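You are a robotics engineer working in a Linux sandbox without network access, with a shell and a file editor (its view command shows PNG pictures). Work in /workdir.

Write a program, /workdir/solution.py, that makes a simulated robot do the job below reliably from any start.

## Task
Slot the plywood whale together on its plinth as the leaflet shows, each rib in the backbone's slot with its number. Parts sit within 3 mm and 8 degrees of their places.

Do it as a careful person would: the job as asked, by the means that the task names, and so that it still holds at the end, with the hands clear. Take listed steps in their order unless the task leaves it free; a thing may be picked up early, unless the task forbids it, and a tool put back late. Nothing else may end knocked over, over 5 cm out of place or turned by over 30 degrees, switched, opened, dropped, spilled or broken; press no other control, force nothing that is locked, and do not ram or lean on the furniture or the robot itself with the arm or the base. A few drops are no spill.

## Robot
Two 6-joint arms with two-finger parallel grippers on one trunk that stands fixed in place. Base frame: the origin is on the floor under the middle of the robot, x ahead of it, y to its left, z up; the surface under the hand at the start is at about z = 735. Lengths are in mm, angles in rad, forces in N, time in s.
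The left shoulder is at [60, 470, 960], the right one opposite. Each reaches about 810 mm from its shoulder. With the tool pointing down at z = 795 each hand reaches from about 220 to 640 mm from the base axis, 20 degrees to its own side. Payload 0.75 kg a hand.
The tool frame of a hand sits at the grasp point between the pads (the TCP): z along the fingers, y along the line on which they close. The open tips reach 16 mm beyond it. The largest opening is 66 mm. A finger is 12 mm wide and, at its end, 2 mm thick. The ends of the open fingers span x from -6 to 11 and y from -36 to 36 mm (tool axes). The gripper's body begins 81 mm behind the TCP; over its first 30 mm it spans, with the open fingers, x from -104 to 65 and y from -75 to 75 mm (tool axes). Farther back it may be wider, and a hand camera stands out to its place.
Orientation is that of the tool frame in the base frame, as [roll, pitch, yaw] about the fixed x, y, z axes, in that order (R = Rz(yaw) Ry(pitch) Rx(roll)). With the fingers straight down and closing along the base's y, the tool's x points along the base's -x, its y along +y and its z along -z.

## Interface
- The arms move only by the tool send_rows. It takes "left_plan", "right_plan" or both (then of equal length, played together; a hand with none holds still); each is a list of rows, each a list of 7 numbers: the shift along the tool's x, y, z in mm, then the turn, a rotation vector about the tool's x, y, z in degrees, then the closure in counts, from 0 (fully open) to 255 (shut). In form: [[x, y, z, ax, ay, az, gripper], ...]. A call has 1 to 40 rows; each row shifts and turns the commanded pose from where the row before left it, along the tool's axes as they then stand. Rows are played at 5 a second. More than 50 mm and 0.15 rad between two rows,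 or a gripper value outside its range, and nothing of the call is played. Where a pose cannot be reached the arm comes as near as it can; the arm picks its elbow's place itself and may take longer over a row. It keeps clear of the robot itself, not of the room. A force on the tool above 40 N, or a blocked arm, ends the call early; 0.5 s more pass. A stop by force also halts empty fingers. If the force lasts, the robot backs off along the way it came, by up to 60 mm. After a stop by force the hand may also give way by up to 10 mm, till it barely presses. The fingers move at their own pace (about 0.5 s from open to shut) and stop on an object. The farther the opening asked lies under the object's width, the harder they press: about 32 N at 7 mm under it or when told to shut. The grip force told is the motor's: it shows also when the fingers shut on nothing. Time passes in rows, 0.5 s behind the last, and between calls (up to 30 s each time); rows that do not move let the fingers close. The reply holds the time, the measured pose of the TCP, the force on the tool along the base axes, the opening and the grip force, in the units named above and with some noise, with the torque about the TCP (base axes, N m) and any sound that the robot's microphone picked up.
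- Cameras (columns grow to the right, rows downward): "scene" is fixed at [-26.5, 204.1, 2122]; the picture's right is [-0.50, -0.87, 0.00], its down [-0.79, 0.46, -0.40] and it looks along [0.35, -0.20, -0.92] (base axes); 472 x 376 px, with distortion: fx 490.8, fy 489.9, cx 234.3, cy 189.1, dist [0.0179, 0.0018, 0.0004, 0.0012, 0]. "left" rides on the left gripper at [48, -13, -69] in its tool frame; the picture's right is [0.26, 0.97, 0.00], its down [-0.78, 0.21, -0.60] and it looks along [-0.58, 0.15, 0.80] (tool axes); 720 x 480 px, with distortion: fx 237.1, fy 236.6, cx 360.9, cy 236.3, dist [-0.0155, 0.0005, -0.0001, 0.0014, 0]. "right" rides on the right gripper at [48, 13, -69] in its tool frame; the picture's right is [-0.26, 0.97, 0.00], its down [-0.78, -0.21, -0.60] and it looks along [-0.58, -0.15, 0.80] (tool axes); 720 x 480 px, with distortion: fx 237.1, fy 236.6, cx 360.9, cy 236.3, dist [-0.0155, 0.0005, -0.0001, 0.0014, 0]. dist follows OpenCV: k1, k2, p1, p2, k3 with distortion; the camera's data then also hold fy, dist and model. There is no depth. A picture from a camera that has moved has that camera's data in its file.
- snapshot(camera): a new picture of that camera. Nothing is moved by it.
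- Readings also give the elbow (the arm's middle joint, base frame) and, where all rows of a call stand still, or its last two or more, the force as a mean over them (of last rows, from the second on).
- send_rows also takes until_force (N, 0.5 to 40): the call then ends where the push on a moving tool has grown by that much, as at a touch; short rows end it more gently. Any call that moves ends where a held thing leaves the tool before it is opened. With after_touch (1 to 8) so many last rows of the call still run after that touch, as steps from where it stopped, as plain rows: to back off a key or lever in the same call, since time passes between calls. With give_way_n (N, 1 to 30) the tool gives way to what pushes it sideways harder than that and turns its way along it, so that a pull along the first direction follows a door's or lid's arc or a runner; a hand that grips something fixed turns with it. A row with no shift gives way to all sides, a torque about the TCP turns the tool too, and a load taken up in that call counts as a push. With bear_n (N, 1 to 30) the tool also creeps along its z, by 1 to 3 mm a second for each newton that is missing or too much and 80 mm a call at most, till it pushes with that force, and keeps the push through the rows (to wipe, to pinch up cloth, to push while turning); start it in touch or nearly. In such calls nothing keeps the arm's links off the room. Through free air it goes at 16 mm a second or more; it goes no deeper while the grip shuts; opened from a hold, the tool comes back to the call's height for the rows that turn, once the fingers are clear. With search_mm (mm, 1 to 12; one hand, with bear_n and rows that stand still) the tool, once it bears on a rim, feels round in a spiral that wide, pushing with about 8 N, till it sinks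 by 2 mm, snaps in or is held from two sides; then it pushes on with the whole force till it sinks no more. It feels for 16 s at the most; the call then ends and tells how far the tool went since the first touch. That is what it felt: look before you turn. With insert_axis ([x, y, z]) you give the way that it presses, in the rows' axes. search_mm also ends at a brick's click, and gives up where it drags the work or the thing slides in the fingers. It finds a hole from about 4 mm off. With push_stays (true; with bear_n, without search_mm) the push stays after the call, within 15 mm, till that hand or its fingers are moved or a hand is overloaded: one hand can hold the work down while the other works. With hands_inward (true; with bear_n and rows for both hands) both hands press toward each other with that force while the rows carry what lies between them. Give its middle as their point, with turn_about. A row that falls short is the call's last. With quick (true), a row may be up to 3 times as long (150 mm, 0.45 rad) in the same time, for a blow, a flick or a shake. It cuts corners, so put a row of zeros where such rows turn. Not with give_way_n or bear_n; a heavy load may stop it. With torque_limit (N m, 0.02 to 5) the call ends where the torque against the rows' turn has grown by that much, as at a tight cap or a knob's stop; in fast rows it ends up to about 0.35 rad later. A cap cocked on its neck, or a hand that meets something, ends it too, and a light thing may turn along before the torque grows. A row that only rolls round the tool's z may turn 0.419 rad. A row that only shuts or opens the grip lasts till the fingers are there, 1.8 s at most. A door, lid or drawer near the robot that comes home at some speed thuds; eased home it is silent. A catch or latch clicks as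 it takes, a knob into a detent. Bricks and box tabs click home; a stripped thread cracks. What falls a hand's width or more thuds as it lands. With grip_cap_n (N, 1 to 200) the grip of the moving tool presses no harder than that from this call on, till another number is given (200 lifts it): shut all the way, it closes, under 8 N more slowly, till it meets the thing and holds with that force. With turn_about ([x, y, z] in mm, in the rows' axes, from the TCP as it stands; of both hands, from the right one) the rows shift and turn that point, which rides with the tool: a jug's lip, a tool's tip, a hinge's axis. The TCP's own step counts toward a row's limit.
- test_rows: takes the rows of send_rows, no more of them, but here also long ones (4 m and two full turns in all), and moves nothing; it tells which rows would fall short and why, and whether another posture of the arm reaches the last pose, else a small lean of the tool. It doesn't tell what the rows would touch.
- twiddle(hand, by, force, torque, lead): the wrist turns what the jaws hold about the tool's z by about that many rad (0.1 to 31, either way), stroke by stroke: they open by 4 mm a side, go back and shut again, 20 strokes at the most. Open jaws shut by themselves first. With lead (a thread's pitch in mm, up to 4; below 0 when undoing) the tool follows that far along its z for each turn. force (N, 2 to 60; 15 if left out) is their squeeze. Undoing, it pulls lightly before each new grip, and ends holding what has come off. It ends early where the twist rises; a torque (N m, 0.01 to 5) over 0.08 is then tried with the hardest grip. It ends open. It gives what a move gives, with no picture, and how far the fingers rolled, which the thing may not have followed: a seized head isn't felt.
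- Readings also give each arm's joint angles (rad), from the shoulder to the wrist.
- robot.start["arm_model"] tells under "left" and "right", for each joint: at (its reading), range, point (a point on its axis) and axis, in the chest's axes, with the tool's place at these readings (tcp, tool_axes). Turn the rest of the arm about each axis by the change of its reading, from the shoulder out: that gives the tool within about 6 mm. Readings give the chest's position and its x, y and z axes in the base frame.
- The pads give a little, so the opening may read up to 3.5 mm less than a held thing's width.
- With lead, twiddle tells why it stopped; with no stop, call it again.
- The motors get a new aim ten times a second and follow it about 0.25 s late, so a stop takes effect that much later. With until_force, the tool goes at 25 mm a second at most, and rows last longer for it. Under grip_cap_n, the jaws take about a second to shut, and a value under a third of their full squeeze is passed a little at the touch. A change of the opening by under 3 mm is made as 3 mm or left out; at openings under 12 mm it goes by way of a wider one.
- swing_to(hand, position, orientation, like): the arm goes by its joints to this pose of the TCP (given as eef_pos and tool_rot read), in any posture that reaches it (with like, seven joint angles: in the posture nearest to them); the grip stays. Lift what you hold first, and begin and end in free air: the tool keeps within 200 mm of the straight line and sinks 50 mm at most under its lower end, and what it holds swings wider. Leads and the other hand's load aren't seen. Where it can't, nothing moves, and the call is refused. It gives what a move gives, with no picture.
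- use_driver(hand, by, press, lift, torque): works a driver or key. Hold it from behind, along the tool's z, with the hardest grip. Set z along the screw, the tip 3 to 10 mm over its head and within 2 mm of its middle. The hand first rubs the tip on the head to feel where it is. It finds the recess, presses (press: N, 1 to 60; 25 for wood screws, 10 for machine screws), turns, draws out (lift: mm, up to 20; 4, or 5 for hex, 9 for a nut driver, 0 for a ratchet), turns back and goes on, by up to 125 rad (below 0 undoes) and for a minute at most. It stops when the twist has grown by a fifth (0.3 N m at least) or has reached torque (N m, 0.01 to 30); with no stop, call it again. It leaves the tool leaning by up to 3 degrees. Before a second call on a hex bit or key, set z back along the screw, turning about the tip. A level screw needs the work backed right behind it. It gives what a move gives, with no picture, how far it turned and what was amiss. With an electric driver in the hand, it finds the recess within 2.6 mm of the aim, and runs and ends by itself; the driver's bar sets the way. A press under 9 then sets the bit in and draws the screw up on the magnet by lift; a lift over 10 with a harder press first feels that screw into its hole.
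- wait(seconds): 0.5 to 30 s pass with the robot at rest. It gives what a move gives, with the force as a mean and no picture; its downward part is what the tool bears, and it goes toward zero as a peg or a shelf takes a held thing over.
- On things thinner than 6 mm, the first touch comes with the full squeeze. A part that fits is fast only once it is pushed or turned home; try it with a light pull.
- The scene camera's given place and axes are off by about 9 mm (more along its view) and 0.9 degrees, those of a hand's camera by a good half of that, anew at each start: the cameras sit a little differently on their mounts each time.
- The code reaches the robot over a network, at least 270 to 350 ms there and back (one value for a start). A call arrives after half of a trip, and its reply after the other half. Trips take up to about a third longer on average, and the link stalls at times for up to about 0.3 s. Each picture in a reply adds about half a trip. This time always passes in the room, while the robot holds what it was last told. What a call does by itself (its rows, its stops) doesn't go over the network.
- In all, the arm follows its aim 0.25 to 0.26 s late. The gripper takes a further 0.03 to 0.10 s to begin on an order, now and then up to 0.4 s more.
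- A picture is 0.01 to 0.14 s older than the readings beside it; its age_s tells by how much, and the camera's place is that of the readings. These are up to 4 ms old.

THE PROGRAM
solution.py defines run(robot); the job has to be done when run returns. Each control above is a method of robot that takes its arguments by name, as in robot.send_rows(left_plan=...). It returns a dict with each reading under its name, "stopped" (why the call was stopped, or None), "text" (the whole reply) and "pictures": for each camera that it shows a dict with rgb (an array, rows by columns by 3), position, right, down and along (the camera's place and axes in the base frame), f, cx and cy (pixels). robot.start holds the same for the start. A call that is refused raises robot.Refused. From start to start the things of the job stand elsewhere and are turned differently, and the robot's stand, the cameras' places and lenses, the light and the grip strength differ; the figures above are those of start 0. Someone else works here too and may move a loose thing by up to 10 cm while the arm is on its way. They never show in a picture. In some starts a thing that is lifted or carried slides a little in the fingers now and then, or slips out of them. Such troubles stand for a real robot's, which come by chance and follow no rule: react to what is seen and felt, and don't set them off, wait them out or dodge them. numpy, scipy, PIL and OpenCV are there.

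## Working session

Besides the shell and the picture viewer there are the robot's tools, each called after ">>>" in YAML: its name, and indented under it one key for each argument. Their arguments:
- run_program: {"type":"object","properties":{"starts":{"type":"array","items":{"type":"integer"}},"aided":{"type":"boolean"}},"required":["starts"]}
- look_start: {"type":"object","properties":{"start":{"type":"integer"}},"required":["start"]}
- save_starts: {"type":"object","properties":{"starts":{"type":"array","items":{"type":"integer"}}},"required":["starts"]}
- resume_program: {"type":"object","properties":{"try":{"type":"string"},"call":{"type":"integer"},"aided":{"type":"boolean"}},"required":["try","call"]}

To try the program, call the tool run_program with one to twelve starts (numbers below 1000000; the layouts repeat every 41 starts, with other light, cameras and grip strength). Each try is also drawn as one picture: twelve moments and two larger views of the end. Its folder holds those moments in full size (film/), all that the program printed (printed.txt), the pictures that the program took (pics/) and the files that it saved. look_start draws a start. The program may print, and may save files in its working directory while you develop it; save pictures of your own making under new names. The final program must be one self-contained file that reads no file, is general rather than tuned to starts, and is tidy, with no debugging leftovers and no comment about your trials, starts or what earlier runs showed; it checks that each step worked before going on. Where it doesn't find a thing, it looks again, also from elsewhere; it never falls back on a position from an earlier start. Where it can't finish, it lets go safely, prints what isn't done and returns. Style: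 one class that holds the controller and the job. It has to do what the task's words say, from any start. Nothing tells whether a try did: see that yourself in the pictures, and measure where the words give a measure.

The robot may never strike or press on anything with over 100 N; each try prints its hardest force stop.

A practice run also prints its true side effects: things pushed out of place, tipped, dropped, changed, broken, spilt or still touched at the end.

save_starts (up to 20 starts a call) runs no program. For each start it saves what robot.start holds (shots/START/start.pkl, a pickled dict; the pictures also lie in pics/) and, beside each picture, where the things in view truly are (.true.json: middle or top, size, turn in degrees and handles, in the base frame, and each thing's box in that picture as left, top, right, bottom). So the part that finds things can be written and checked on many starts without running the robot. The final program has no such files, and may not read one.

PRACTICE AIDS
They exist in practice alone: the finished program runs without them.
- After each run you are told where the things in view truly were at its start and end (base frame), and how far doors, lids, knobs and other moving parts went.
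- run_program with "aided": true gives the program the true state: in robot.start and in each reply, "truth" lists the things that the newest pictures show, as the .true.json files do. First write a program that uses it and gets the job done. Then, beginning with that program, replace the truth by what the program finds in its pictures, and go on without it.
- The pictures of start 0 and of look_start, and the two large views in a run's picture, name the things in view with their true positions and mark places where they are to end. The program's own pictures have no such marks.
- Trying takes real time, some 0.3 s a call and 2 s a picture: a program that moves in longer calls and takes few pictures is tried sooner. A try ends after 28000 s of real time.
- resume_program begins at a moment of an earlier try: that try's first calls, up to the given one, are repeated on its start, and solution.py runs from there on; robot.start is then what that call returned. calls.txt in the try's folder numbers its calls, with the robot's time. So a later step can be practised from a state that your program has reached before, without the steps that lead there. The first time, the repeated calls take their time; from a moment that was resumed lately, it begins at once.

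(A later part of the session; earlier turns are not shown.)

```bash
cd /workdir && ls && wc -l src/* && cat build.sh && cat src/a_geom.py src/b_model.py
```

```text
F.pkl
G6.pkl
ba2.py
base.py
bone.pkl
bone2.pkl
build.sh
cal.pkl
cal2.pkl
cams.pkl
dev.py
ex_a.py
ex_b.py
ex_c.py
fake.py
fing.pkl
fluke.pkl
held.pkl
kin.py
lib.py
mounts.pkl
old
parts.pkl
parts.py
pics
pl.py
rackfr.pkl
rk.py
runs
shots
shp.py
solution.py
src
start0
t.py
v
worlds.pkl
  243 src/a_geom.py
  216 src/b_model.py
  279 src/c_vision.py
  302 src/d_core.py
   79 src/e_plan.py
   10 src/f_job.py
   27 src/x_log.py
 1156 total
#!/bin/bash
cd /workdir; cat src/[a-w]_*.py > solution.py; for f in "$@"; do cat $f >> solution.py; done; python -c "import ast;ast.parse(open('solution.py').read())"
from functools import lru_cache
from heapq import heappop, heappush
from types import SimpleNamespace as Record

import cv2
import numpy as np
from scipy.linalg import block_diag
from scipy.spatial.transform import Rotation


# ---------------------------------------------------------------- poses (4 x 4 matrices, mm)

def rot(vector):
    """Rotation matrix of a rotation vector (rad)."""
    return cv2.Rodrigues(np.array(vector, float))[0]


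def rotvec(matrix):
    return Rotation.from_matrix(matrix[:3, :3]).as_rotvec()


def pose(shift=(0, 0, 0), rotation=None):
    out = np.eye(4)
    out[:3, 3] = shift
    if rotation is not None:
        out[:3, :3] = rotation
    return out


def move(x=0.0, y=0.0, z=0.0):
    return pose((x, y, z))


def turn(axis, degrees):
    return pose(rotation=rot(np.radians(degrees) * np.eye(3)["xyz".index(axis)]))


def inv(p):
    return pose(-p[:3, :3].T @ p[:3, 3], p[:3, :3].T)


def twist(six):
    """Pose of a shift (mm) and a rotation vector (rad)."""
    return pose(six[:3], rot(six[3:]))


def untwist(p):
    return np.r_[p[:3, 3], rotvec(p)]


def adjoint(p):
    """Turns a twist in the axes of p into the same twist in the axes that p is given in."""
    out = np.zeros((6, 6))
    out[:3, :3] = out[3:, 3:] = p[:3, :3]
    out[:3, 3:] = np.cross(p[:3, 3], p[:3, :3].T).T
    return out


def between(a, b, share):
    return pose(a[:3, 3] + share * (b[:3, 3] - a[:3, 3]), a[:3, :3] @ rot(share * rotvec(inv(a) @ b)))


def apart(a, b):
    """How far two poses differ, in mm at a hand's length from their origin."""
    return np.linalg.norm(untwist(inv(a) @ b) * (1, 1, 1, 150, 150, 150))


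def apply(p, points):
    return np.asarray(points, float) @ p[:3, :3].T + p[:3, 3]


def spread(shift, degrees):
    """Standard deviations of a twist from those of its shift (mm) and its turn (degrees)."""
    return np.r_[np.ones(3) * shift, np.radians(np.ones(3) * degrees)]


def heading(p):
    """Direction of a pose's x axis on the table, in degrees."""
    return np.degrees(np.arctan2(p[1, 0], p[0, 0]))


def level(p, z):
    """The upright pose at height z that is nearest to p."""
    return move(p[0, 3], p[1, 3], z) @ turn("z", heading(p))


DOWN = turn("y", 180)


def facing(target, distance, yaw=0.0, pitch=0.0, roll=0.0):
    """Tool pose that points at the target from a distance: straight down unless pitched or rolled."""
    return move(*target) @ turn("z", yaw) @ turn("y", -pitch) @ turn("x", roll) @ DOWN @ move(z=-distance)


# ---------------------------------------------------------------- arm kinematics

def arm_geometry(model, chest):
    """Link lengths of an arm: waist, shoulder, elbow and a wrist whose three axes meet."""
    shoulder, elbow, wrist, tcp = apply(chest, [*np.array(model["point"])[[1, 3, 5]], model["tcp"]])
    upper = np.linalg.norm(elbow - shoulder)
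    return Record(shoulder=shoulder, upper=upper, fore=np.linalg.norm(wrist - elbow),
                  hand=np.linalg.norm(tcp - wrist), limits=np.delete(model["range"], 2, 0),
                  crook=np.arccos((elbow - shoulder)[2] / upper) - model["at"][1])


def joint_frames(arm, joints):
    """The frame behind each joint, and last the tool's."""
    waist, shoulder, elbow, roll, pitch, spin = np.degrees(joints)
    crook = np.degrees(arm.crook)
    frames = [move(*arm.shoulder) @ turn("z", -waist)]
    for link in (turn("y", shoulder + crook), move(z=arm.upper) @ turn("y", elbow - crook),
                 move(z=arm.fore) @ turn("z", -roll), turn("y", pitch), turn("z", -spin), move(z=arm.hand)):
        frames.append(frames[-1] @ link)
    return frames


def tool_at(arm, joints):
    return joint_frames(arm, joints)[-1]


def wrist_offset(arm, tool):
    return tool[:3, 3] - arm.hand * tool[:3, 2] - arm.shoulder


def joints_for(arm, tool):
    """Joint angles for a tool pose; the arm stretches toward one that is too far."""
    x, y, z = offset = wrist_offset(arm, tool)
    far = np.linalg.norm(offset)
    bend = np.arccos(np.clip((far ** 2 - arm.upper ** 2 - arm.fore ** 2) / (2 * arm.upper * arm.fore), -1, 1))
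    waist = -np.arctan2(y, x)
    slope = np.arctan2(np.hypot(x, y), z) - np.arctan2(arm.fore * np.sin(bend), arm.upper + arm.fore * np.cos(bend))
    wrist = rot((0, -slope - bend, 0)) @ rot((0, 0, waist)) @ tool[:3, :3]
    return np.array([waist, slope - arm.crook, bend + arm.crook, -np.arctan2(wrist[1, 2], wrist[0, 2]),
                     np.arccos(np.clip(wrist[2, 2], -1, 1)), -np.arctan2(wrist[2, 1], -wrist[2, 0])])


def reach_margin(arm, tool):
    """How far (mm, or hundredths of a radian) a tool pose lies inside what the arm does well."""
    joints = joints_for(arm, tool)
    room = np.minimum(joints - arm.limits[:, 0], arm.limits[:, 1] - joints)
    far = np.linalg.norm(wrist_offset(arm, tool))
    return min(arm.upper + arm.fore - 4 - far, far - 230, 100 * (room.min() - 0.06), 100 * (joints[4] - 0.3))


def raised(arm, tool, height):
    """A tool pose lifted, and drawn in toward the shoulder if it were out of reach otherwise."""
    tool = move(z=height) @ tool
    x, y, z = wrist_offset(arm, tool)
    keep = min(1, np.sqrt((arm.upper + arm.fore - 4) ** 2 - z * z) / np.hypot(x, y))
    return move(x * (keep - 1), y * (keep - 1)) @ tool


def true_tool(arm, reading, errors):
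    """Where the tool truly is at a reading, and how it twists with each of the arm's errors.

    These are a twist of the tool, a twist of the stand, the joints' zeros and the joints' sag.
    """
    joints = joints_for(arm, reading)
    frames = joint_frames(arm, joints)
    axes = np.array([adjoint(inv(frames[-1]) @ frame)[:, axis] for frame, axis in zip(frames, (5, 4, 4, 5, 4, 5))]).T
    axes *= (-1, 1, 1, -1, 1, -1)
    sag = np.r_[reading[2, :3], np.cross((0, 0, -100), reading[2, :3])] @ axes / 400
    stand = adjoint(inv(reading) @ move(*arm.shoulder))
    bent = inv(frames[-1]) @ tool_at(arm, joints + errors[12:18] + sag * errors[18:])
    tool = reading @ twist(stand @ errors[6:12]) @ bent @ twist(errors[:6])
    return tool, np.hstack([np.eye(6), stand, axes, axes * sag])


ARM_ERRORS = np.r_[spread(1.5, 1), spread(1.5, 0.2), 0.01, 0.012, 0.012, 0.05, 0.05, 0.05, np.full(6, 0.01)]


# ---------------------------------------------------------------- meshes

def mesh(points, faces, materials):
    points = np.array(points, float)
    normals = np.array([np.cross(points[f], np.roll(points[f], -1, 0)).sum(0) for f in faces])
    sides = {}
    for k, face in enumerate(faces):
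        for a, b in zip(face, np.roll(face, -1)):
            sides.setdefault((min(a, b), max(a, b)), []).append(k)
    return Record(points=points, faces=[np.array(f) for f in faces], materials=np.array(materials),
                  normals=normals / np.linalg.norm(normals, axis=1)[:, None],
                  first=np.array([f[0] for f in faces]), edges=np.array(list(sides)),
                  edge_faces=np.array([(s[0], s[-1]) for s in sides.values()]))


def edge_points(shape, spacing):
    a, b = shape.points[shape.edges.T]
    return np.vstack([np.linspace(p, q, int(np.linalg.norm(q - p) / spacing) + 1, endpoint=False) for p, q in zip(a, b)])


def gap(shape, points):
    """Least distance of points from a convex mesh (or a little less); negative if one is inside."""
    offsets = np.einsum("ij,ij->i", shape.normals, shape.points[shape.first])
    return (shape.normals @ points.T - offsets[:, None]).max(0).min(initial=np.inf)


def anticlockwise(outline):
    outline = np.array(outline, float)
    return outline if cv2.contourArea(outline.astype("f4"), True) > 0 else outline[::-1]


def loft(low, high, cap, rim, marks=()):
    """Solid between two outlines in space; marks are (outline, material) patches upon it."""
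    n = len(low)
    points = [*low, *high]
    faces = [list(range(n - 1, -1, -1)), list(range(n, 2 * n))]
    faces += [[k, (k + 1) % n, n + (k + 1) % n, n + k] for k in range(n)]
    materials = [cap, cap] + [rim] * n
    for outline, material in marks:
        faces.append(list(range(len(points), len(points) + len(outline))))
        points += list(outline)
        materials.append(material)
    return mesh(points, faces, materials)


def slab(outline, low, high, cap, rim, marks=(), frame=np.eye(4)):
    """An outline in x and y drawn out along z, with flat marks on both faces."""
    def at(shape, z):
        return apply(frame, np.c_[anticlockwise(shape), np.full(len(shape), z)])
    patches = [(at(shape, high + 0.05), material) for shape, material in marks]
    patches += [(at(shape, low - 0.05)[::-1], material) for shape, material in marks]
    return loft(at(outline, low), at(outline, high), cap, rim, patches)


def joined(*shapes):
    starts = np.cumsum([0] + [len(shape.points) for shape in shapes])
    return mesh(np.vstack([shape.points for shape in shapes]),
                [face + start for shape, start in zip(shapes, starts) for face in shape.faces],
                np.concatenate([shape.materials for shape in shapes]))


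def box(x0, x1, y0, y1, corner=0.0):
    if not corner:
        return [(x0, y0), (x1, y0), (x1, y1), (x0, y1)]
    return [(x0 + corner, y0), (x1 - corner, y0), (x1, y0 + corner), (x1, y1 - corner),
            (x1 - corner, y1), (x0 + corner, y1), (x0, y1 - corner), (x0, y0 + corner)]


def mirrored(half):
    """A whole outline from its right half."""
    return list(half) + [(-x, y) for x, y in reversed(half) if x]



# ---------------------------------------------------------------- the kit, as measured (mm)

UNKNOWN, HIDDEN, BLACK, PLY, BURNT, BLUE, WHITE, CHERRY, GREY, SEA, TEAL, SKY, TABLE, INK = range(14)
PALETTE = np.array([(90, 90, 90), (12, 12, 12), (14, 13, 12), (175, 140, 90), (62, 40, 28), (52, 82, 120),
                    (175, 165, 152), (170, 115, 76), (116, 108, 100), (42, 68, 145), (32, 122, 112),
                    (88, 122, 168), (66, 60, 56), (30, 20, 14)], float)
TABLE_TOP = 735.0
UPRIGHT = turn("x", 90)


def plate(outline, face, rim=BURNT, marks=()):
    """A part cut from 6 mm sheet: it stands in the x-z plane, its foot at z = 0."""
    return slab(outline, -3, 3, face, rim, marks, UPRIGHT)


def block(x0, x1, y0, y1, z0, z1, material=HIDDEN):
    return slab(box(x0, x1, y0, y1), z0, z1, material, material)


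def bounding_box(shape):
    return block(*np.c_[shape.points.min(0), shape.points.max(0)].ravel())


def mouth(x, y, length, width):
    return box(x - length / 2, x + length / 2, y - width / 2, y + width / 2), INK


def notch(x, edge, end):
    """The outline of a slot with a flared mouth, from left to right."""
    throat = edge + np.sign(end - edge) * 4
    return [(x - 5.1, edge), (x - 3.15, throat), (x - 3.15, end), (x + 3.15, end), (x + 3.15, throat), (x + 5.1, edge)]


def tab(length, depth):
    return [(length / 2 - 1.5, 0), (length / 2, 2), (length / 2, depth)]


TAB_DEPTH = 14.0
RIB_SIZES = [(52, 67.2), (58, 74.4), (62, 80.2), (64, 83), (62, 81), (59.2, 77.2), (55, 72.7), (50, 67),
             (45.2, 60.5), (40, 54.1), (36, 48.5), (32, 42.9)]
RIB_SLOT_SHARE = 0.461
RIB_SLOTS = [(-148 + 24 * k, 32.4 if k > 8 else 34, 17.2 + 1.35 * max(k - 8, 0)) for k in range(12)]
LEG_SLOTS = {"front leg": -88, "hind leg": 32}


def rib_outline(number):
    width, height = RIB_SIZES[number - 1]
    angles = np.radians([-57, -43, -28, -14, *np.linspace(0, 90, 8)])
    rise = np.where(angles < 0, -0.545, 0.53) * abs(np.sin(angles)) ** 0.84
    side = np.c_[width / 2 * np.round(np.cos(angles), 9) ** 0.84, height * np.round(0.47 + rise, 3)].tolist()
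    if number == 3:
        side[1:5] = [(26.4, 13.6), (36.2, 14.3), (69, 9), (61.5, 21.8), (31.2, 40.2)]
    return mirrored(notch(0, 0, RIB_SLOT_SHARE * height)[3:] + side)


WAVE = mirrored(tab(100, TAB_DEPTH) + [(70, TAB_DEPTH)] + [
    (70 - k * 70 / 12, (25.2, 26.1, 28, 31.2, 36)[min(k % 8, 8 - k % 8)]) for k in range(13)])
NAME_PLATE = mirrored(tab(70, TAB_DEPTH) + [(48, TAB_DEPTH), (48, 30), (44, 34)])
LEG = mirrored(tab(44, TAB_DEPTH) + [(28, TAB_DEPTH), (28, 18), (15.1, 34.2), (13.2, 86)] + notch(0, 86, 72.3)[:2:-1])
SPOUT = mirrored(notch(0, 0, 14)[3:] + [(11.5, 0), (11.5, 22.6), (7.6, 34), (13, 43.3), (22.1, 39.8), (25.2, 48.2),
                                        (17.1, 57.2), (7.2, 54.4), (0, 64.2)])
FLUKE = mirrored([(0, -19.3), (8.9, -18.8), (22, -16.1), (41, -3.2), (53.9, 22), (32.1, 19.2), (13, 12.3), (0, 16.1)])
BACKBONE = ([(-155, 0), (-158, -8.2), (-170, -16.2), (-190, -18.2), (-212, -15.2), (-229, -5.3), (-236.3, 10),
             (-238.5, 29.3), (-230.5, 48.9), (-214.7, 60)] + notch(-188.1, 62, 48)
            + [(-170, 62), (-161, 52), (-157, 36)] + [point for slot in RIB_SLOTS for point in notch(*slot)]
            + [(140, 32), (164.8, 40.2), (176, 52.1), (182.8, 52.1), (182.8, 63.5), (184.6, 66), (195.4, 66),
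               (197.2, 63.5), (197.2, 52.1), (204.2, 52.1), (197.6, 39.2), (177.8, 24.7), (149, 14.5), (45, 0)]
            + notch(32, 0, 7.8)[::-1] + notch(-88, 0, 7.8)[::-1])
EYE = [(-184.6 + 4 * np.cos(a), 26 + 4 * np.sin(a)) for a in np.arange(12) * np.pi / 6]

OUTLINES = {"name plate": NAME_PLATE, "teal wave": WAVE, "blue wave": WAVE, "front leg": LEG, "hind leg": LEG,
            "backbone": BACKBONE, **{f"rib {k}": rib_outline(k) for k in range(1, 13)}, "fluke": FLUKE, "spout": SPOUT}
LOOKS = {"name plate": (BLACK, BLACK), "teal wave": (TEAL, TEAL), "blue wave": (SEA, SEA), "front leg": (PLY,),
         "hind leg": (PLY,), "backbone": (PLY, BURNT, [(EYE, INK)]), "spout": (WHITE,),
         "fluke": (SKY, BURNT, [mouth(0, 0, 7.8, 15.8)]),
         **{f"rib {k + 1}": ((PLY, BLUE, WHITE)[k % 3],) for k in range(12)}}
RACKS = {"left rack": {"blue wave": (0, -135), "rib 1": (46, -81), "spout": (-46, -81), "rib 2": (46, -27),
                       "rib 6": (-46, -27), "rib 3": (0, 27), "rib 4": (46, 81), "rib 5": (-46, 81),
                       "front leg": (0, 135)},
         "right rack": {"name plate": (0, -135), "teal wave": (0, -81), "rib 10": (46, -27), "rib 12": (-46, -27),
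                        "rib 11": (46, 27), "rib 9": (-46, 27), "rib 7": (46, 81), "rib 8": (-46, 81),
                        "hind leg": (0, 135)}}
BRACKET = mirrored([(21.9, 5.5), (21.9, 19.2), (12.2, 35.3)])

SHAPES = {name: plate(outline, *LOOKS[name]) for name, outline in OUTLINES.items()}
SHAPES.update({rack: slab(box(-92, 92, -158, 158, 8), 0, 16.3, GREY, GREY,
                          [mouth(x, y, 2 * max(x for x, _ in OUTLINES[name]), 6.5) for name, (x, y) in slots.items()])
               for rack, slots in RACKS.items()})
SHAPES["plinth"] = slab(box(-165, 165, -63, 63, 14), 0, 20, CHERRY, BURNT,
                        [mouth(-78, 46.9, 102.5, 8.55), mouth(78, 46.9, 102.5, 8.55), mouth(60, -50, 72.5, 8.6),
                         *[mouth(x, 0, 8.6, 46.5) for x in LEG_SLOTS.values()]])
SHAPES["rest"] = joined(slab(box(-158.2, 42.2, -24.2, 24.2, 5.4), 0, 5.5, PLY, BURNT),
                        *[slab(BRACKET, -5.9, 5.9, PLY, BURNT, (), move(x) @ turn("z", 90) @ UPRIGHT) for x in (-124, 8)])
SHAPES["block"] = block(-12, 12, -10, 10, 0, 17.6)
SHAPES["leaflet"] = slab(box(-280, 280, 0, 304), -100, 0, HIDDEN, HIDDEN, (), turn("x", 60))
SHAPES["trunk"] = block(-200, 175, -600, 600, -300, -108)
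CONVEX = ("plinth", "left rack", "right rack", "leaflet", "trunk")
EDGE_POINTS = {name: edge_points(shape, 8 if name in CONVEX else 3) for name, shape in SHAPES.items()}

# Where each part waits, and how deep it sits there.
STORES = {name: (rack, move(x, y, 4), 12.5) for rack, slots in RACKS.items() for name, (x, y) in slots.items()}
STORES["backbone"] = ("rest", move(z=21.5), 14)
STORES["fluke"] = ("block", move(z=20.6) @ turn("x", -90), 0)

# Where each part belongs, in the leaflet's order, and how far above that it first meets its seat.
ACROSS = turn("z", 90)
SEATS = {"name plate": ("plinth", move(60, -50, 8), 12),
         "teal wave": ("plinth", move(78, 46.9, 8), 12),
         "blue wave": ("plinth", move(-78, 46.9, 8), 12),
         **{leg: ("plinth", move(x, 0, 8) @ ACROSS, 12) for leg, x in LEG_SLOTS.items()},
         "backbone": ("plinth", move(z=71.8), 22),
         **{f"rib {k + 1}": ("backbone", move(x, 0, end - RIB_SLOT_SHARE * size[1]) @ ACROSS,
                             edge - end + RIB_SLOT_SHARE * size[1])
            for k, ((x, edge, end), size) in enumerate(zip(RIB_SLOTS, RIB_SIZES))},
         "fluke": ("backbone", move(190, 0, 55.1) @ turn("z", -90) @ turn("x", -90), 14),
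         "spout": ("backbone", move(-188.1, 0, 32) @ ACROSS, 30)}


# ---------------------------------------------------------------- the hand, in the tool's frame

def finger(side, material):
    tip = [(-2.46, 0.05, 16.5), (7.46, 0, 16), (7.46, 1.8, 16), (-2.46, 1.8, 16.5)]
    root = [(-23.1, 5.75, -40), (18.35, 6.2, -40), (18.35, 26.95, -40), (-23.1, 26.95, -40)]
    return loft(*[(np.array(ring) * (1, side, 1))[::side] for ring in (root, tip)], material, material)


def knuckle(side):
    front = [(-20, 3, -22), (16, 3, -22), (16, 27, -22), (-20, 27, -22)]
    back = [(-32, 2, -72), (31, 2, -72), (31, 62, -72), (-32, 62, -72)]
    return loft(*[(np.array(ring) * (1, side, 1))[::side] for ring in (back, front)], HIDDEN, HIDDEN)


JAWS = {(side, shown): (finger(side, BLACK if shown else HIDDEN), knuckle(side))
        for side in (1, -1) for shown in (False, True)}
PALM = [block(-32, 32, -75, 75, -120, -72), block(-106, -30, -28, 28, -158, -88),
        block(30, 66, -26, 26, -100, -58), block(-36, 36, -36, 36, -235, -120)]
PAD = move(2.5, 0, 8)


def jaws(opening, shown=False):
    return [(shape, move(y=side * opening / 2)) for side in (1, -1) for shape in JAWS[side, shown]]


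def hand_solids(opening):
    return jaws(opening) + [(shape, np.eye(4)) for shape in PALM]


@lru_cache(maxsize=64)
def hand_points(opening):
    return np.vstack([apply(place, edge_points(shape, 8)) for shape, place in hand_solids(opening)])


# ---------------------------------------------------------------- ways to hold a part

def face_anchors(name):
    """Points of a part that the fingers may aim at, each with a cost."""
    if name == "backbone":
        return [((x, 8), abs(x + 64) / 40) for x in (-64, -40, -88, -112, -136)] + [((-195, 25), 4)]
    if "wave" in name:
        return [((x, 22), abs(x) / 50) for x in (0, -47, 47)]
    if name == "name plate":
        return [((x, 20), abs(x) / 50) for x in (0, -30, 30)]
    if name == "fluke":
        return [((x, 4), 1) for x in (-30, 30)]
    height = max(z for _, z in OUTLINES[name])
    return [((0, share * height), cost) for share, cost in ((0.6, 0), (0.4, 0.3))]


def face_grasps(name):
    """Pad poses in a part's frame with a finger on each face, leaning in the part's plane."""
    outline = np.array(OUTLINES[name], "f4")
    hull = cv2.convexHull(outline) if "leg" in name or "rib" in name and name != "rib 3" else outline
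    for anchor, cost in face_anchors(name):
        for lean in (0, -15, 15, -30, 30, -45, 45, -60, 60, -75, 75, -105, 105):
            back = np.array([np.sin(np.radians(lean)), np.cos(np.radians(lean))])
            edge = max(far for far in range(-20, 80) if cv2.pointPolygonTest(hull, tuple(anchor + far * back), False) >= 0)
            for depth, more in ((9, 0), (5.5, 1.5)):
                x, z = anchor + (edge - depth) * back
                yield move(x, 0, z) @ turn("y", lean) @ DOWN, 6.0, 22.0, cost + more + (lean / 35) ** 2


def edge_grasps(name):
    """Pad poses in a part's frame with a finger on each of two opposite edges, tilted out of its plane."""
    if name == "fluke":
        for tilt in (0, -20, 20, -40, 40):
            for cant in (0, 13, 26):
                sin, cos = np.sin(np.radians(cant)), np.cos(np.radians(cant))
                pad = move(z=-1.6) @ turn("x", -90 - cant) @ turn("y", tilt) @ move(z=abs(17.7 * sin - 3 * cos) - 5.5)
                yield pad, 35.4 * cos + 6 * sin, 12.0, (tilt / 35) ** 2 + cant / 6
        return
    if name == "backbone":
        holds = [(x, 31, 41.7, 2.4, 4 + abs(x + 64) / 40) for x in (-52, -76, -28, -100, -124)]
    elif "leg" in name:
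        holds = [(0, 76, 27.1, 14, 1.5)]
    elif "rib" in name and name != "rib 3":
        width, height = RIB_SIZES[int(name[4:]) - 1]
        holds = [(0, 0.47 * height + up, width - abs(up) / 10, min(12, 66 - width), 3 + abs(up) / 8) for up in (2, 12, -10)]
    else:
        holds = []
    for x, z, width, slack, cost in holds:
        for tilt in (0, -12, 12, -24, 24, -36, 36, -50, 50, -70, 70):
            yield move(x, 0, z) @ turn("x", tilt) @ ACROSS @ DOWN, width, slack, cost + (tilt / 35) ** 2


def grasps_of(name):
    """Each way to hold a part: the tool's pose in its frame, the width held and the room to open beyond that."""
    for pad, width, slack, cost in [*face_grasps(name), *edge_grasps(name)]:
        for flip in (0, 180):
            tool = pad @ turn("z", flip) @ inv(PAD)
            if min(gap(shape, apply(inv(tool @ place), EDGE_POINTS[name])) for shape, place in hand_solids(width + 2)) > -0.3:
                yield Record(tool=tool, width=width, slack=slack, cost=cost)


GRASPS = {name: list(grasps_of(name)) for name in OUTLINES}
```

```bash
cd /workdir && cat src/c_vision.py
```

```text
# ---------------------------------------------------------------- pictures

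NEAR = 12.0


def make_view(picture):
    """A picture with its lens; `pose` is the camera's pose as the robot gives it."""
    axes = np.array([picture["right"], picture["down"], picture["along"]], float).T
    rgb = np.asarray(picture["rgb"], "f4")
    return Record(rgb=rgb, size=np.array(rgb.shape[1::-1]),
                  pose=pose(picture["position"], Rotation.from_matrix(axes).as_matrix()),
                  focal=np.array([picture["f"], picture.get("fy", picture["f"])]),
                  centre=np.array([picture["cx"], picture["cy"]]),
                  dist=np.array(picture.get("dist", np.zeros(5)), float))


def project(view, points):
    """Undistorted pixels of points in the camera's frame."""
    return points[..., :2] / np.maximum(points[..., 2:], 1e-3) * view.focal + view.centre


def colours_at(view, pixels):
    """The picture's colours at a 2-D array of undistorted pixels."""
    x, y = np.moveaxis(np.clip((pixels - view.centre) / view.focal, -3, 3), -1, 0)
    k1, k2, p1, p2 = view.dist[:4]
    r2 = x * x + y * y
    radial = 1 + k1 * r2 + k2 * r2 * r2
    u = (x * radial + 2 * p1 * x * y + p2 * (r2 + 2 * x * x)) * view.focal[0] + view.centre[0]
    v = (y * radial + p1 * (r2 + 2 * y * y) + 2 * p2 * x * y) * view.focal[1] + view.centre[1]
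    return cv2.remap(view.rgb, u.astype("f4"), v.astype("f4"), cv2.INTER_LINEAR,
                     borderMode=cv2.BORDER_REPLICATE)


def clip_near(polygon):
    out = []
    for a, b in zip(polygon, np.roll(polygon, -1, 0)):
        if a[2] >= NEAR:
            out.append(a)
        if (a[2] >= NEAR) != (b[2] >= NEAR):
            out.append(a + (b - a) * (NEAR - a[2]) / (b[2] - a[2]))
    return np.array(out)


def render(view, bodies):
    """Which face of which body each pixel shows; bodies are (mesh, pose in the camera's frame)."""
    width, height = view.size
    face_at = np.zeros((height, width), np.int32)
    nearness = np.zeros((height, width), "f4")
    columns, rows = np.arange(width, dtype="f4"), np.arange(height, dtype="f4")[:, None]
    planes, materials, owners, starts = [np.zeros((1, 3))], [[UNKNOWN]], [[-1]], []
    count = 1
    for index, (shape, place) in enumerate(bodies):
        points = apply(place, shape.points)
        normals = shape.normals @ place[:3, :3].T
        offsets = np.einsum("ij,ij->i", normals, points[shape.first])
        plane = normals / np.minimum(offsets, -1e-6)[:, None]
        plane[:, :2] /= view.focal
        plane[:, 2] -= plane[:, :2] @ view.centre
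        pixels = project(view, points)
        ahead = points[:, 2] >= NEAR
        outside = (pixels.max(0) < 0).any() or (pixels.min(0) > view.size).any()
        for k in np.flatnonzero(offsets < -1e-3) if ahead.any() and not outside else ():
            face = shape.faces[k]
            if not ahead[face].any():
                continue
            outline = pixels[face] if ahead[face].all() else project(view, clip_near(points[face]))
            x0, y0 = np.maximum(outline.min(0), 0).astype(int)
            x1, y1 = np.minimum(outline.max(0) + 2, view.size).astype(int)
            if x1 <= x0 or y1 <= y0:
                continue
            mask = np.zeros((y1 - y0, x1 - x0), np.uint8)
            cv2.fillPoly(mask, [np.round((outline - (x0, y0)) * 16).astype(np.int32)], 1, shift=4)
            a, b, c = plane[k].astype("f4")
            near = np.minimum(a * columns[x0:x1] + b * rows[y0:y1] + c,
                              1 / max(points[face, 2].min(), NEAR) * 1.001)
            front = (mask > 0) & (near > nearness[y0:y1, x0:x1])
            nearness[y0:y1, x0:x1][front] = near[front]
            face_at[y0:y1, x0:x1][front] = count + k
        starts.append(count)
        count += len(plane)
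        planes.append(plane)
        materials.append(shape.materials)
        owners.append(np.full(len(plane), index))
    return Record(face_at=face_at, planes=np.vstack(planes), starts=starts,
                  materials=np.concatenate(materials), owners=np.concatenate(owners))


def edge_samples(view, bodies, wanted, spacing):
    """Points on the visible edges of the wanted bodies, with the materials on either side."""
    drawn = render(view, bodies)
    found = []
    for index in wanted:
        shape, place = bodies[index]
        points = apply(place, shape.points)
        a, b = points[shape.edges[:, 0]], points[shape.edges[:, 1]]
        depth = np.maximum(np.minimum(a[:, 2], b[:, 2]), 50)
        counts = np.clip(np.round(np.linalg.norm(b - a, axis=1) * view.focal[0] / depth / spacing), 1, 90)
        counts = counts.astype(int)
        edge = np.repeat(np.arange(len(a)), counts)
        share = (np.arange(len(edge)) - np.repeat(np.cumsum(counts) - counts, counts) + 0.5) / counts[edge]
        along = (b - a)[edge]
        spot = a[edge] + along * share[:, None]
        pixel = project(view, spot)
        tangent = project(view, spot + 1e-3 * along) - pixel
        length = np.linalg.norm(tangent, axis=1) + 1e-12
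        normal = tangent[:, ::-1] * (1, -1) / length[:, None]
        keep = (spot[:, 2] > NEAR) & (pixel > 7).all(1) & (pixel < view.size - 8).all(1) & (length > 2e-3)
        keep &= (length * 1e3 / counts[edge] > 0.4 * spacing) | (np.arange(len(edge)) % 2 == 0)
        edge, spot, pixel, normal = edge[keep], spot[keep], pixel[keep], normal[keep]
        beside = np.round(pixel[:, None] + normal[:, None] * np.array([-2.8, -1.6, 1.6, 2.8])[:, None]).astype(int)
        faces = drawn.face_at[beside[..., 1], beside[..., 0]]
        material = drawn.materials[faces]
        own = shape.edge_faces[edge] + drawn.starts[index]
        keep = (faces[:, 1:3, None] == own[:, None]).any((1, 2))
        near = np.einsum("nkj,nj->nk", drawn.planes[faces[:, 1:3]], np.c_[pixel, np.ones(len(pixel))])
        keep &= (near * spot[:, 2:] < 1.004).all(1)
        keep &= (material[:, 0] == material[:, 1]) & (material[:, 2] == material[:, 3])
        keep &= (material[:, 1] != material[:, 2]) & (material != HIDDEN).all(1)
        found.append((spot[keep], pixel[keep], normal[keep], material[keep, 1:3],
                      np.full(keep.sum(), index), edge[keep]))
    names = ("spot", "pixel", "normal", "sides", "body", "edge")
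    return Record(drawn=drawn, **{n: np.concatenate(column) for n, column in zip(names, zip(*found))})


def tint(colour):
    """Hue of a colour, drawn toward grey where it is too dark to tell."""
    logs = np.log(colour + 14.0)
    return np.stack([logs[..., 0] - logs[..., 1], logs[..., 2] - logs[..., 1]], -1)


def likeness(colour, material, palette):
    """How well colours fit a material (0 to 1), whatever the shade that it lies in."""
    expected = palette[material]
    ratio = (colour.sum(-1) + 6) / (expected.sum(-1) + 6)
    shade = np.clip(ratio, 0.3, 1.7)
    miss = ((tint(colour) - tint(expected * shade[..., None])) ** 2).sum(-1) / 0.2 ** 2
    miss = miss + (np.log(ratio / shade) / 0.3) ** 2
    return np.where(material == UNKNOWN, 0.6, np.exp(-0.5 * miss))


def edge_candidates(view, samples, reach, keep=4):
    """The best few colour steps on each sample's normal: their offsets (px) and scores."""
    steps = np.arange(-reach - 3, reach + 4)
    line = samples.pixel[:, None] + samples.normal[:, None] * steps[:, None]
    across = samples.normal[:, None, ::-1] * (1, -1)
    profile = sum(colours_at(view, line + across * k) for k in (-1, 0, 1)) / 3
    before, after = profile[:, :-4], profile[:, 4:]
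    slope = profile[:, 3:-1] - profile[:, 1:-3]
    first, second = samples.sides[:, :1], samples.sides[:, 1:]
    expected = view.palette[second] - view.palette[first]
    expected /= np.linalg.norm(expected, axis=-1, keepdims=True) + 1e-6
    size = np.linalg.norm(slope, axis=-1)
    agree = np.einsum("ntc,nkc->nt", slope, expected) / (size + 1e-6)
    open_side = (samples.sides == UNKNOWN).any(1)[:, None]
    agree = np.where(open_side, 0.8 + 0.2 * agree, np.clip(0.35 + 0.9 * agree, 0, 1))
    contrast = size / (12 + 0.12 * np.linalg.norm(before + after, axis=-1) / 2)
    score = contrast ** 2 / (1 + contrast ** 2) * agree
    score *= (0.2 + 0.8 * likeness(before, first, view.palette)) * (0.2 + 0.8 * likeness(after, second, view.palette))
    low, mid, high = size[:, :-2], size[:, 1:-1], size[:, 2:]
    score = np.where((mid >= low) & (mid > high), score[:, 1:-1], 0)
    offset = steps[3:-3] + 0.5 * (high - low) / np.maximum(2 * mid - low - high, 1e-6)
    best = np.argsort(-score, 1)[:, :keep]
    score = np.take_along_axis(score, best, 1)
    return np.where(score > 0, np.take_along_axis(offset, best, 1), 0), score


def sensitivity(view, samples, frame):
    """How far each sample moves along its normal (px) under a twist of the given frame."""
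    gain = samples.normal * view.focal / samples.spot[:, 2:]
    pull = np.c_[gain, -(gain * samples.spot[:, :2]).sum(1) / samples.spot[:, 2]] @ frame[:3, :3]
    return np.c_[pull, np.cross(apply(inv(frame), samples.spot), pull)]


SAMPLE_WEIGHT = 0.25


def settle(jacobian, offset, score, start, widths):
    """Robust least squares on the candidates, with a unit prior on every parameter."""
    now = start.copy()
    for width in widths:
        miss = offset - (jacobian @ (now - start))[:, None]
        weight = score * np.exp(-0.5 * (miss / width) ** 2)
        weight /= weight.sum(1, keepdims=True) + 0.12
        weight *= SAMPLE_WEIGHT / width ** 2
        info = (jacobian.T * weight.sum(1)) @ jacobian + np.eye(len(now))
        now = now + np.linalg.solve(info, jacobian.T @ (weight * miss).sum(1) - now)
    return now, info


def support(offset, score, shift, width):
    return (score * np.exp(-0.5 * ((offset - shift[:, None]) / width) ** 2)).max(1)


def best_start(jacobian, offset, score, start, reach):
    """Tries many draws from the prior and settles the most promising of them."""
    draws = np.random.default_rng(0).normal(size=(200 * reach, len(start))) - start
    draws[0] = 0
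    grid = np.arange(-reach - 1, reach + 2)
    table = (score[:, None] * np.exp(-0.5 * ((offset[:, None] - grid[:, None]) / (1.5 + reach / 16)) ** 2)).max(2)
    table[:, [0, -1]] = 0
    some = np.arange(0, len(score), max(1, len(score) // 300))
    cells = np.clip(np.round(draws @ jacobian[some].T).astype(int) + reach + 1, 0, len(grid) - 1)
    results = []
    for k in [0, *np.argsort(-table[some, cells].sum(1))[:9]]:
        shifted = offset - (jacobian @ draws[k])[:, None]
        now, _ = settle(jacobian, shifted, score, start + draws[k], np.geomspace(3 + reach / 10, 1, 10))
        merit = support(offset, score, jacobian @ (now - start), 1.2).sum() - now @ now
        results.append((merit, now))
    return max(results, key=lambda result: result[0])[1]


def refine(view, bodies, wanted, slopes, state, reach):
    """One round of laying the wanted bodies' edges on the picture's, looking at most `reach` px aside.

    slopes[k] tells how body k twists with each of the unknowns, which now stand at `state`.
    """
    samples = edge_samples(view, bodies, wanted, 4 if reach < 8 else 6)
    samples.state, samples.info, samples.hit, samples.reach = state, np.eye(len(state)), np.zeros(0, bool), 3
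    if not len(samples.spot):
        return samples
    jacobian = np.zeros((len(samples.spot), len(state)))
    for k in wanted:
        jacobian[samples.body == k] = sensitivity(view, samples, bodies[k][1])[samples.body == k] @ slopes[k]
    reach = samples.reach = int(min(reach, 5 + 3.5 * np.percentile(np.linalg.norm(jacobian, axis=1), 90)))
    offset, score = edge_candidates(view, samples, reach, 4 + reach // 12)
    if reach >= 8:
        samples.state = best_start(jacobian, offset, score, state, reach)
    else:
        widths = (2.5, 2, 1.5, 1.2, 1, 1, 0.8, 0.8) if reach > 3 else (1.2, 1, 0.8, 0.7, 0.6, 0.6)
        samples.state, samples.info = settle(jacobian, offset, score, state, widths)
    samples.shift = jacobian @ (samples.state - state)
    samples.hit = support(offset, score, samples.shift, 1.0) > 0.12
    return samples


def flattened(view, plane, half, cell):
    """The picture as it lies on a plane (given in the camera's frame), and where the plane is in it."""
    x, y = np.meshgrid(*[np.arange(-n, n + 1) * cell for n in half])
    points = apply(plane, np.dstack([x, y, 0 * x]))
    pixels = project(view, points)
    return colours_at(view, pixels), (points[..., 2] > NEAR) & (pixels > 0).all(2) & (pixels < view.size - 1).all(2)


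def template(palette, eye, bodies, plane, half, cell):
    """How bodies on the table would look from the eye, flattened on a plane (all in the base frame)."""
    along = plane[:3, 3] - eye
    distance = np.linalg.norm(along)
    aim = pose(eye, Rotation.align_vectors([along], [(0, 0, 1)])[0].as_matrix())
    size = int(2.6 * np.hypot(*half))
    view = Record(size=np.array([size, size]), focal=np.full(2, distance / cell), centre=np.full(2, size / 2),
                  dist=np.zeros(5))
    drawn = render(view, [(shape, inv(aim) @ place) for shape, place in bodies])
    materials = np.where(drawn.materials == UNKNOWN, TABLE, drawn.materials)[drawn.face_at]
    view.rgb = cv2.GaussianBlur(palette[materials].astype("f4"), (0, 0), 0.9)
    return flattened(view, inv(aim) @ plane, half, cell)[0]


def best_match(view, eye, bodies, middle, span, angles, cell):
    """Slides and turns the bodies over the table about `middle`; gives the best likeness and move."""
    points = np.vstack([apply(inv(middle) @ place, shape.points) for shape, place in bodies])
    half = ((abs(points[:, :2]).max(0) + 12) / cell).astype(int)
    model = np.sqrt(template(view.palette, eye[:3, 3], bodies, middle, half, cell))
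    slide = int(span / cell)
    best = (-1.0, np.eye(4))
    for angle in angles:
        plane = middle @ turn("z", angle)
        picture, inside = flattened(view, inv(eye) @ plane, half + slide, cell)
        picture[~inside] = view.palette[TABLE]
        scores = cv2.matchTemplate(np.sqrt(picture) + grain(picture.shape), model, cv2.TM_CCOEFF_NORMED)
        _, score, _, at = cv2.minMaxLoc(scores)
        if score > best[0]:
            best = (score, plane @ move(*(np.array(at) - slide) * cell) @ inv(middle))
    return best


def grain(shape):
    """A little noise, so that a blank stretch of table is like nothing."""
    return np.random.default_rng(0).normal(0, 0.35, shape).astype("f4")
```

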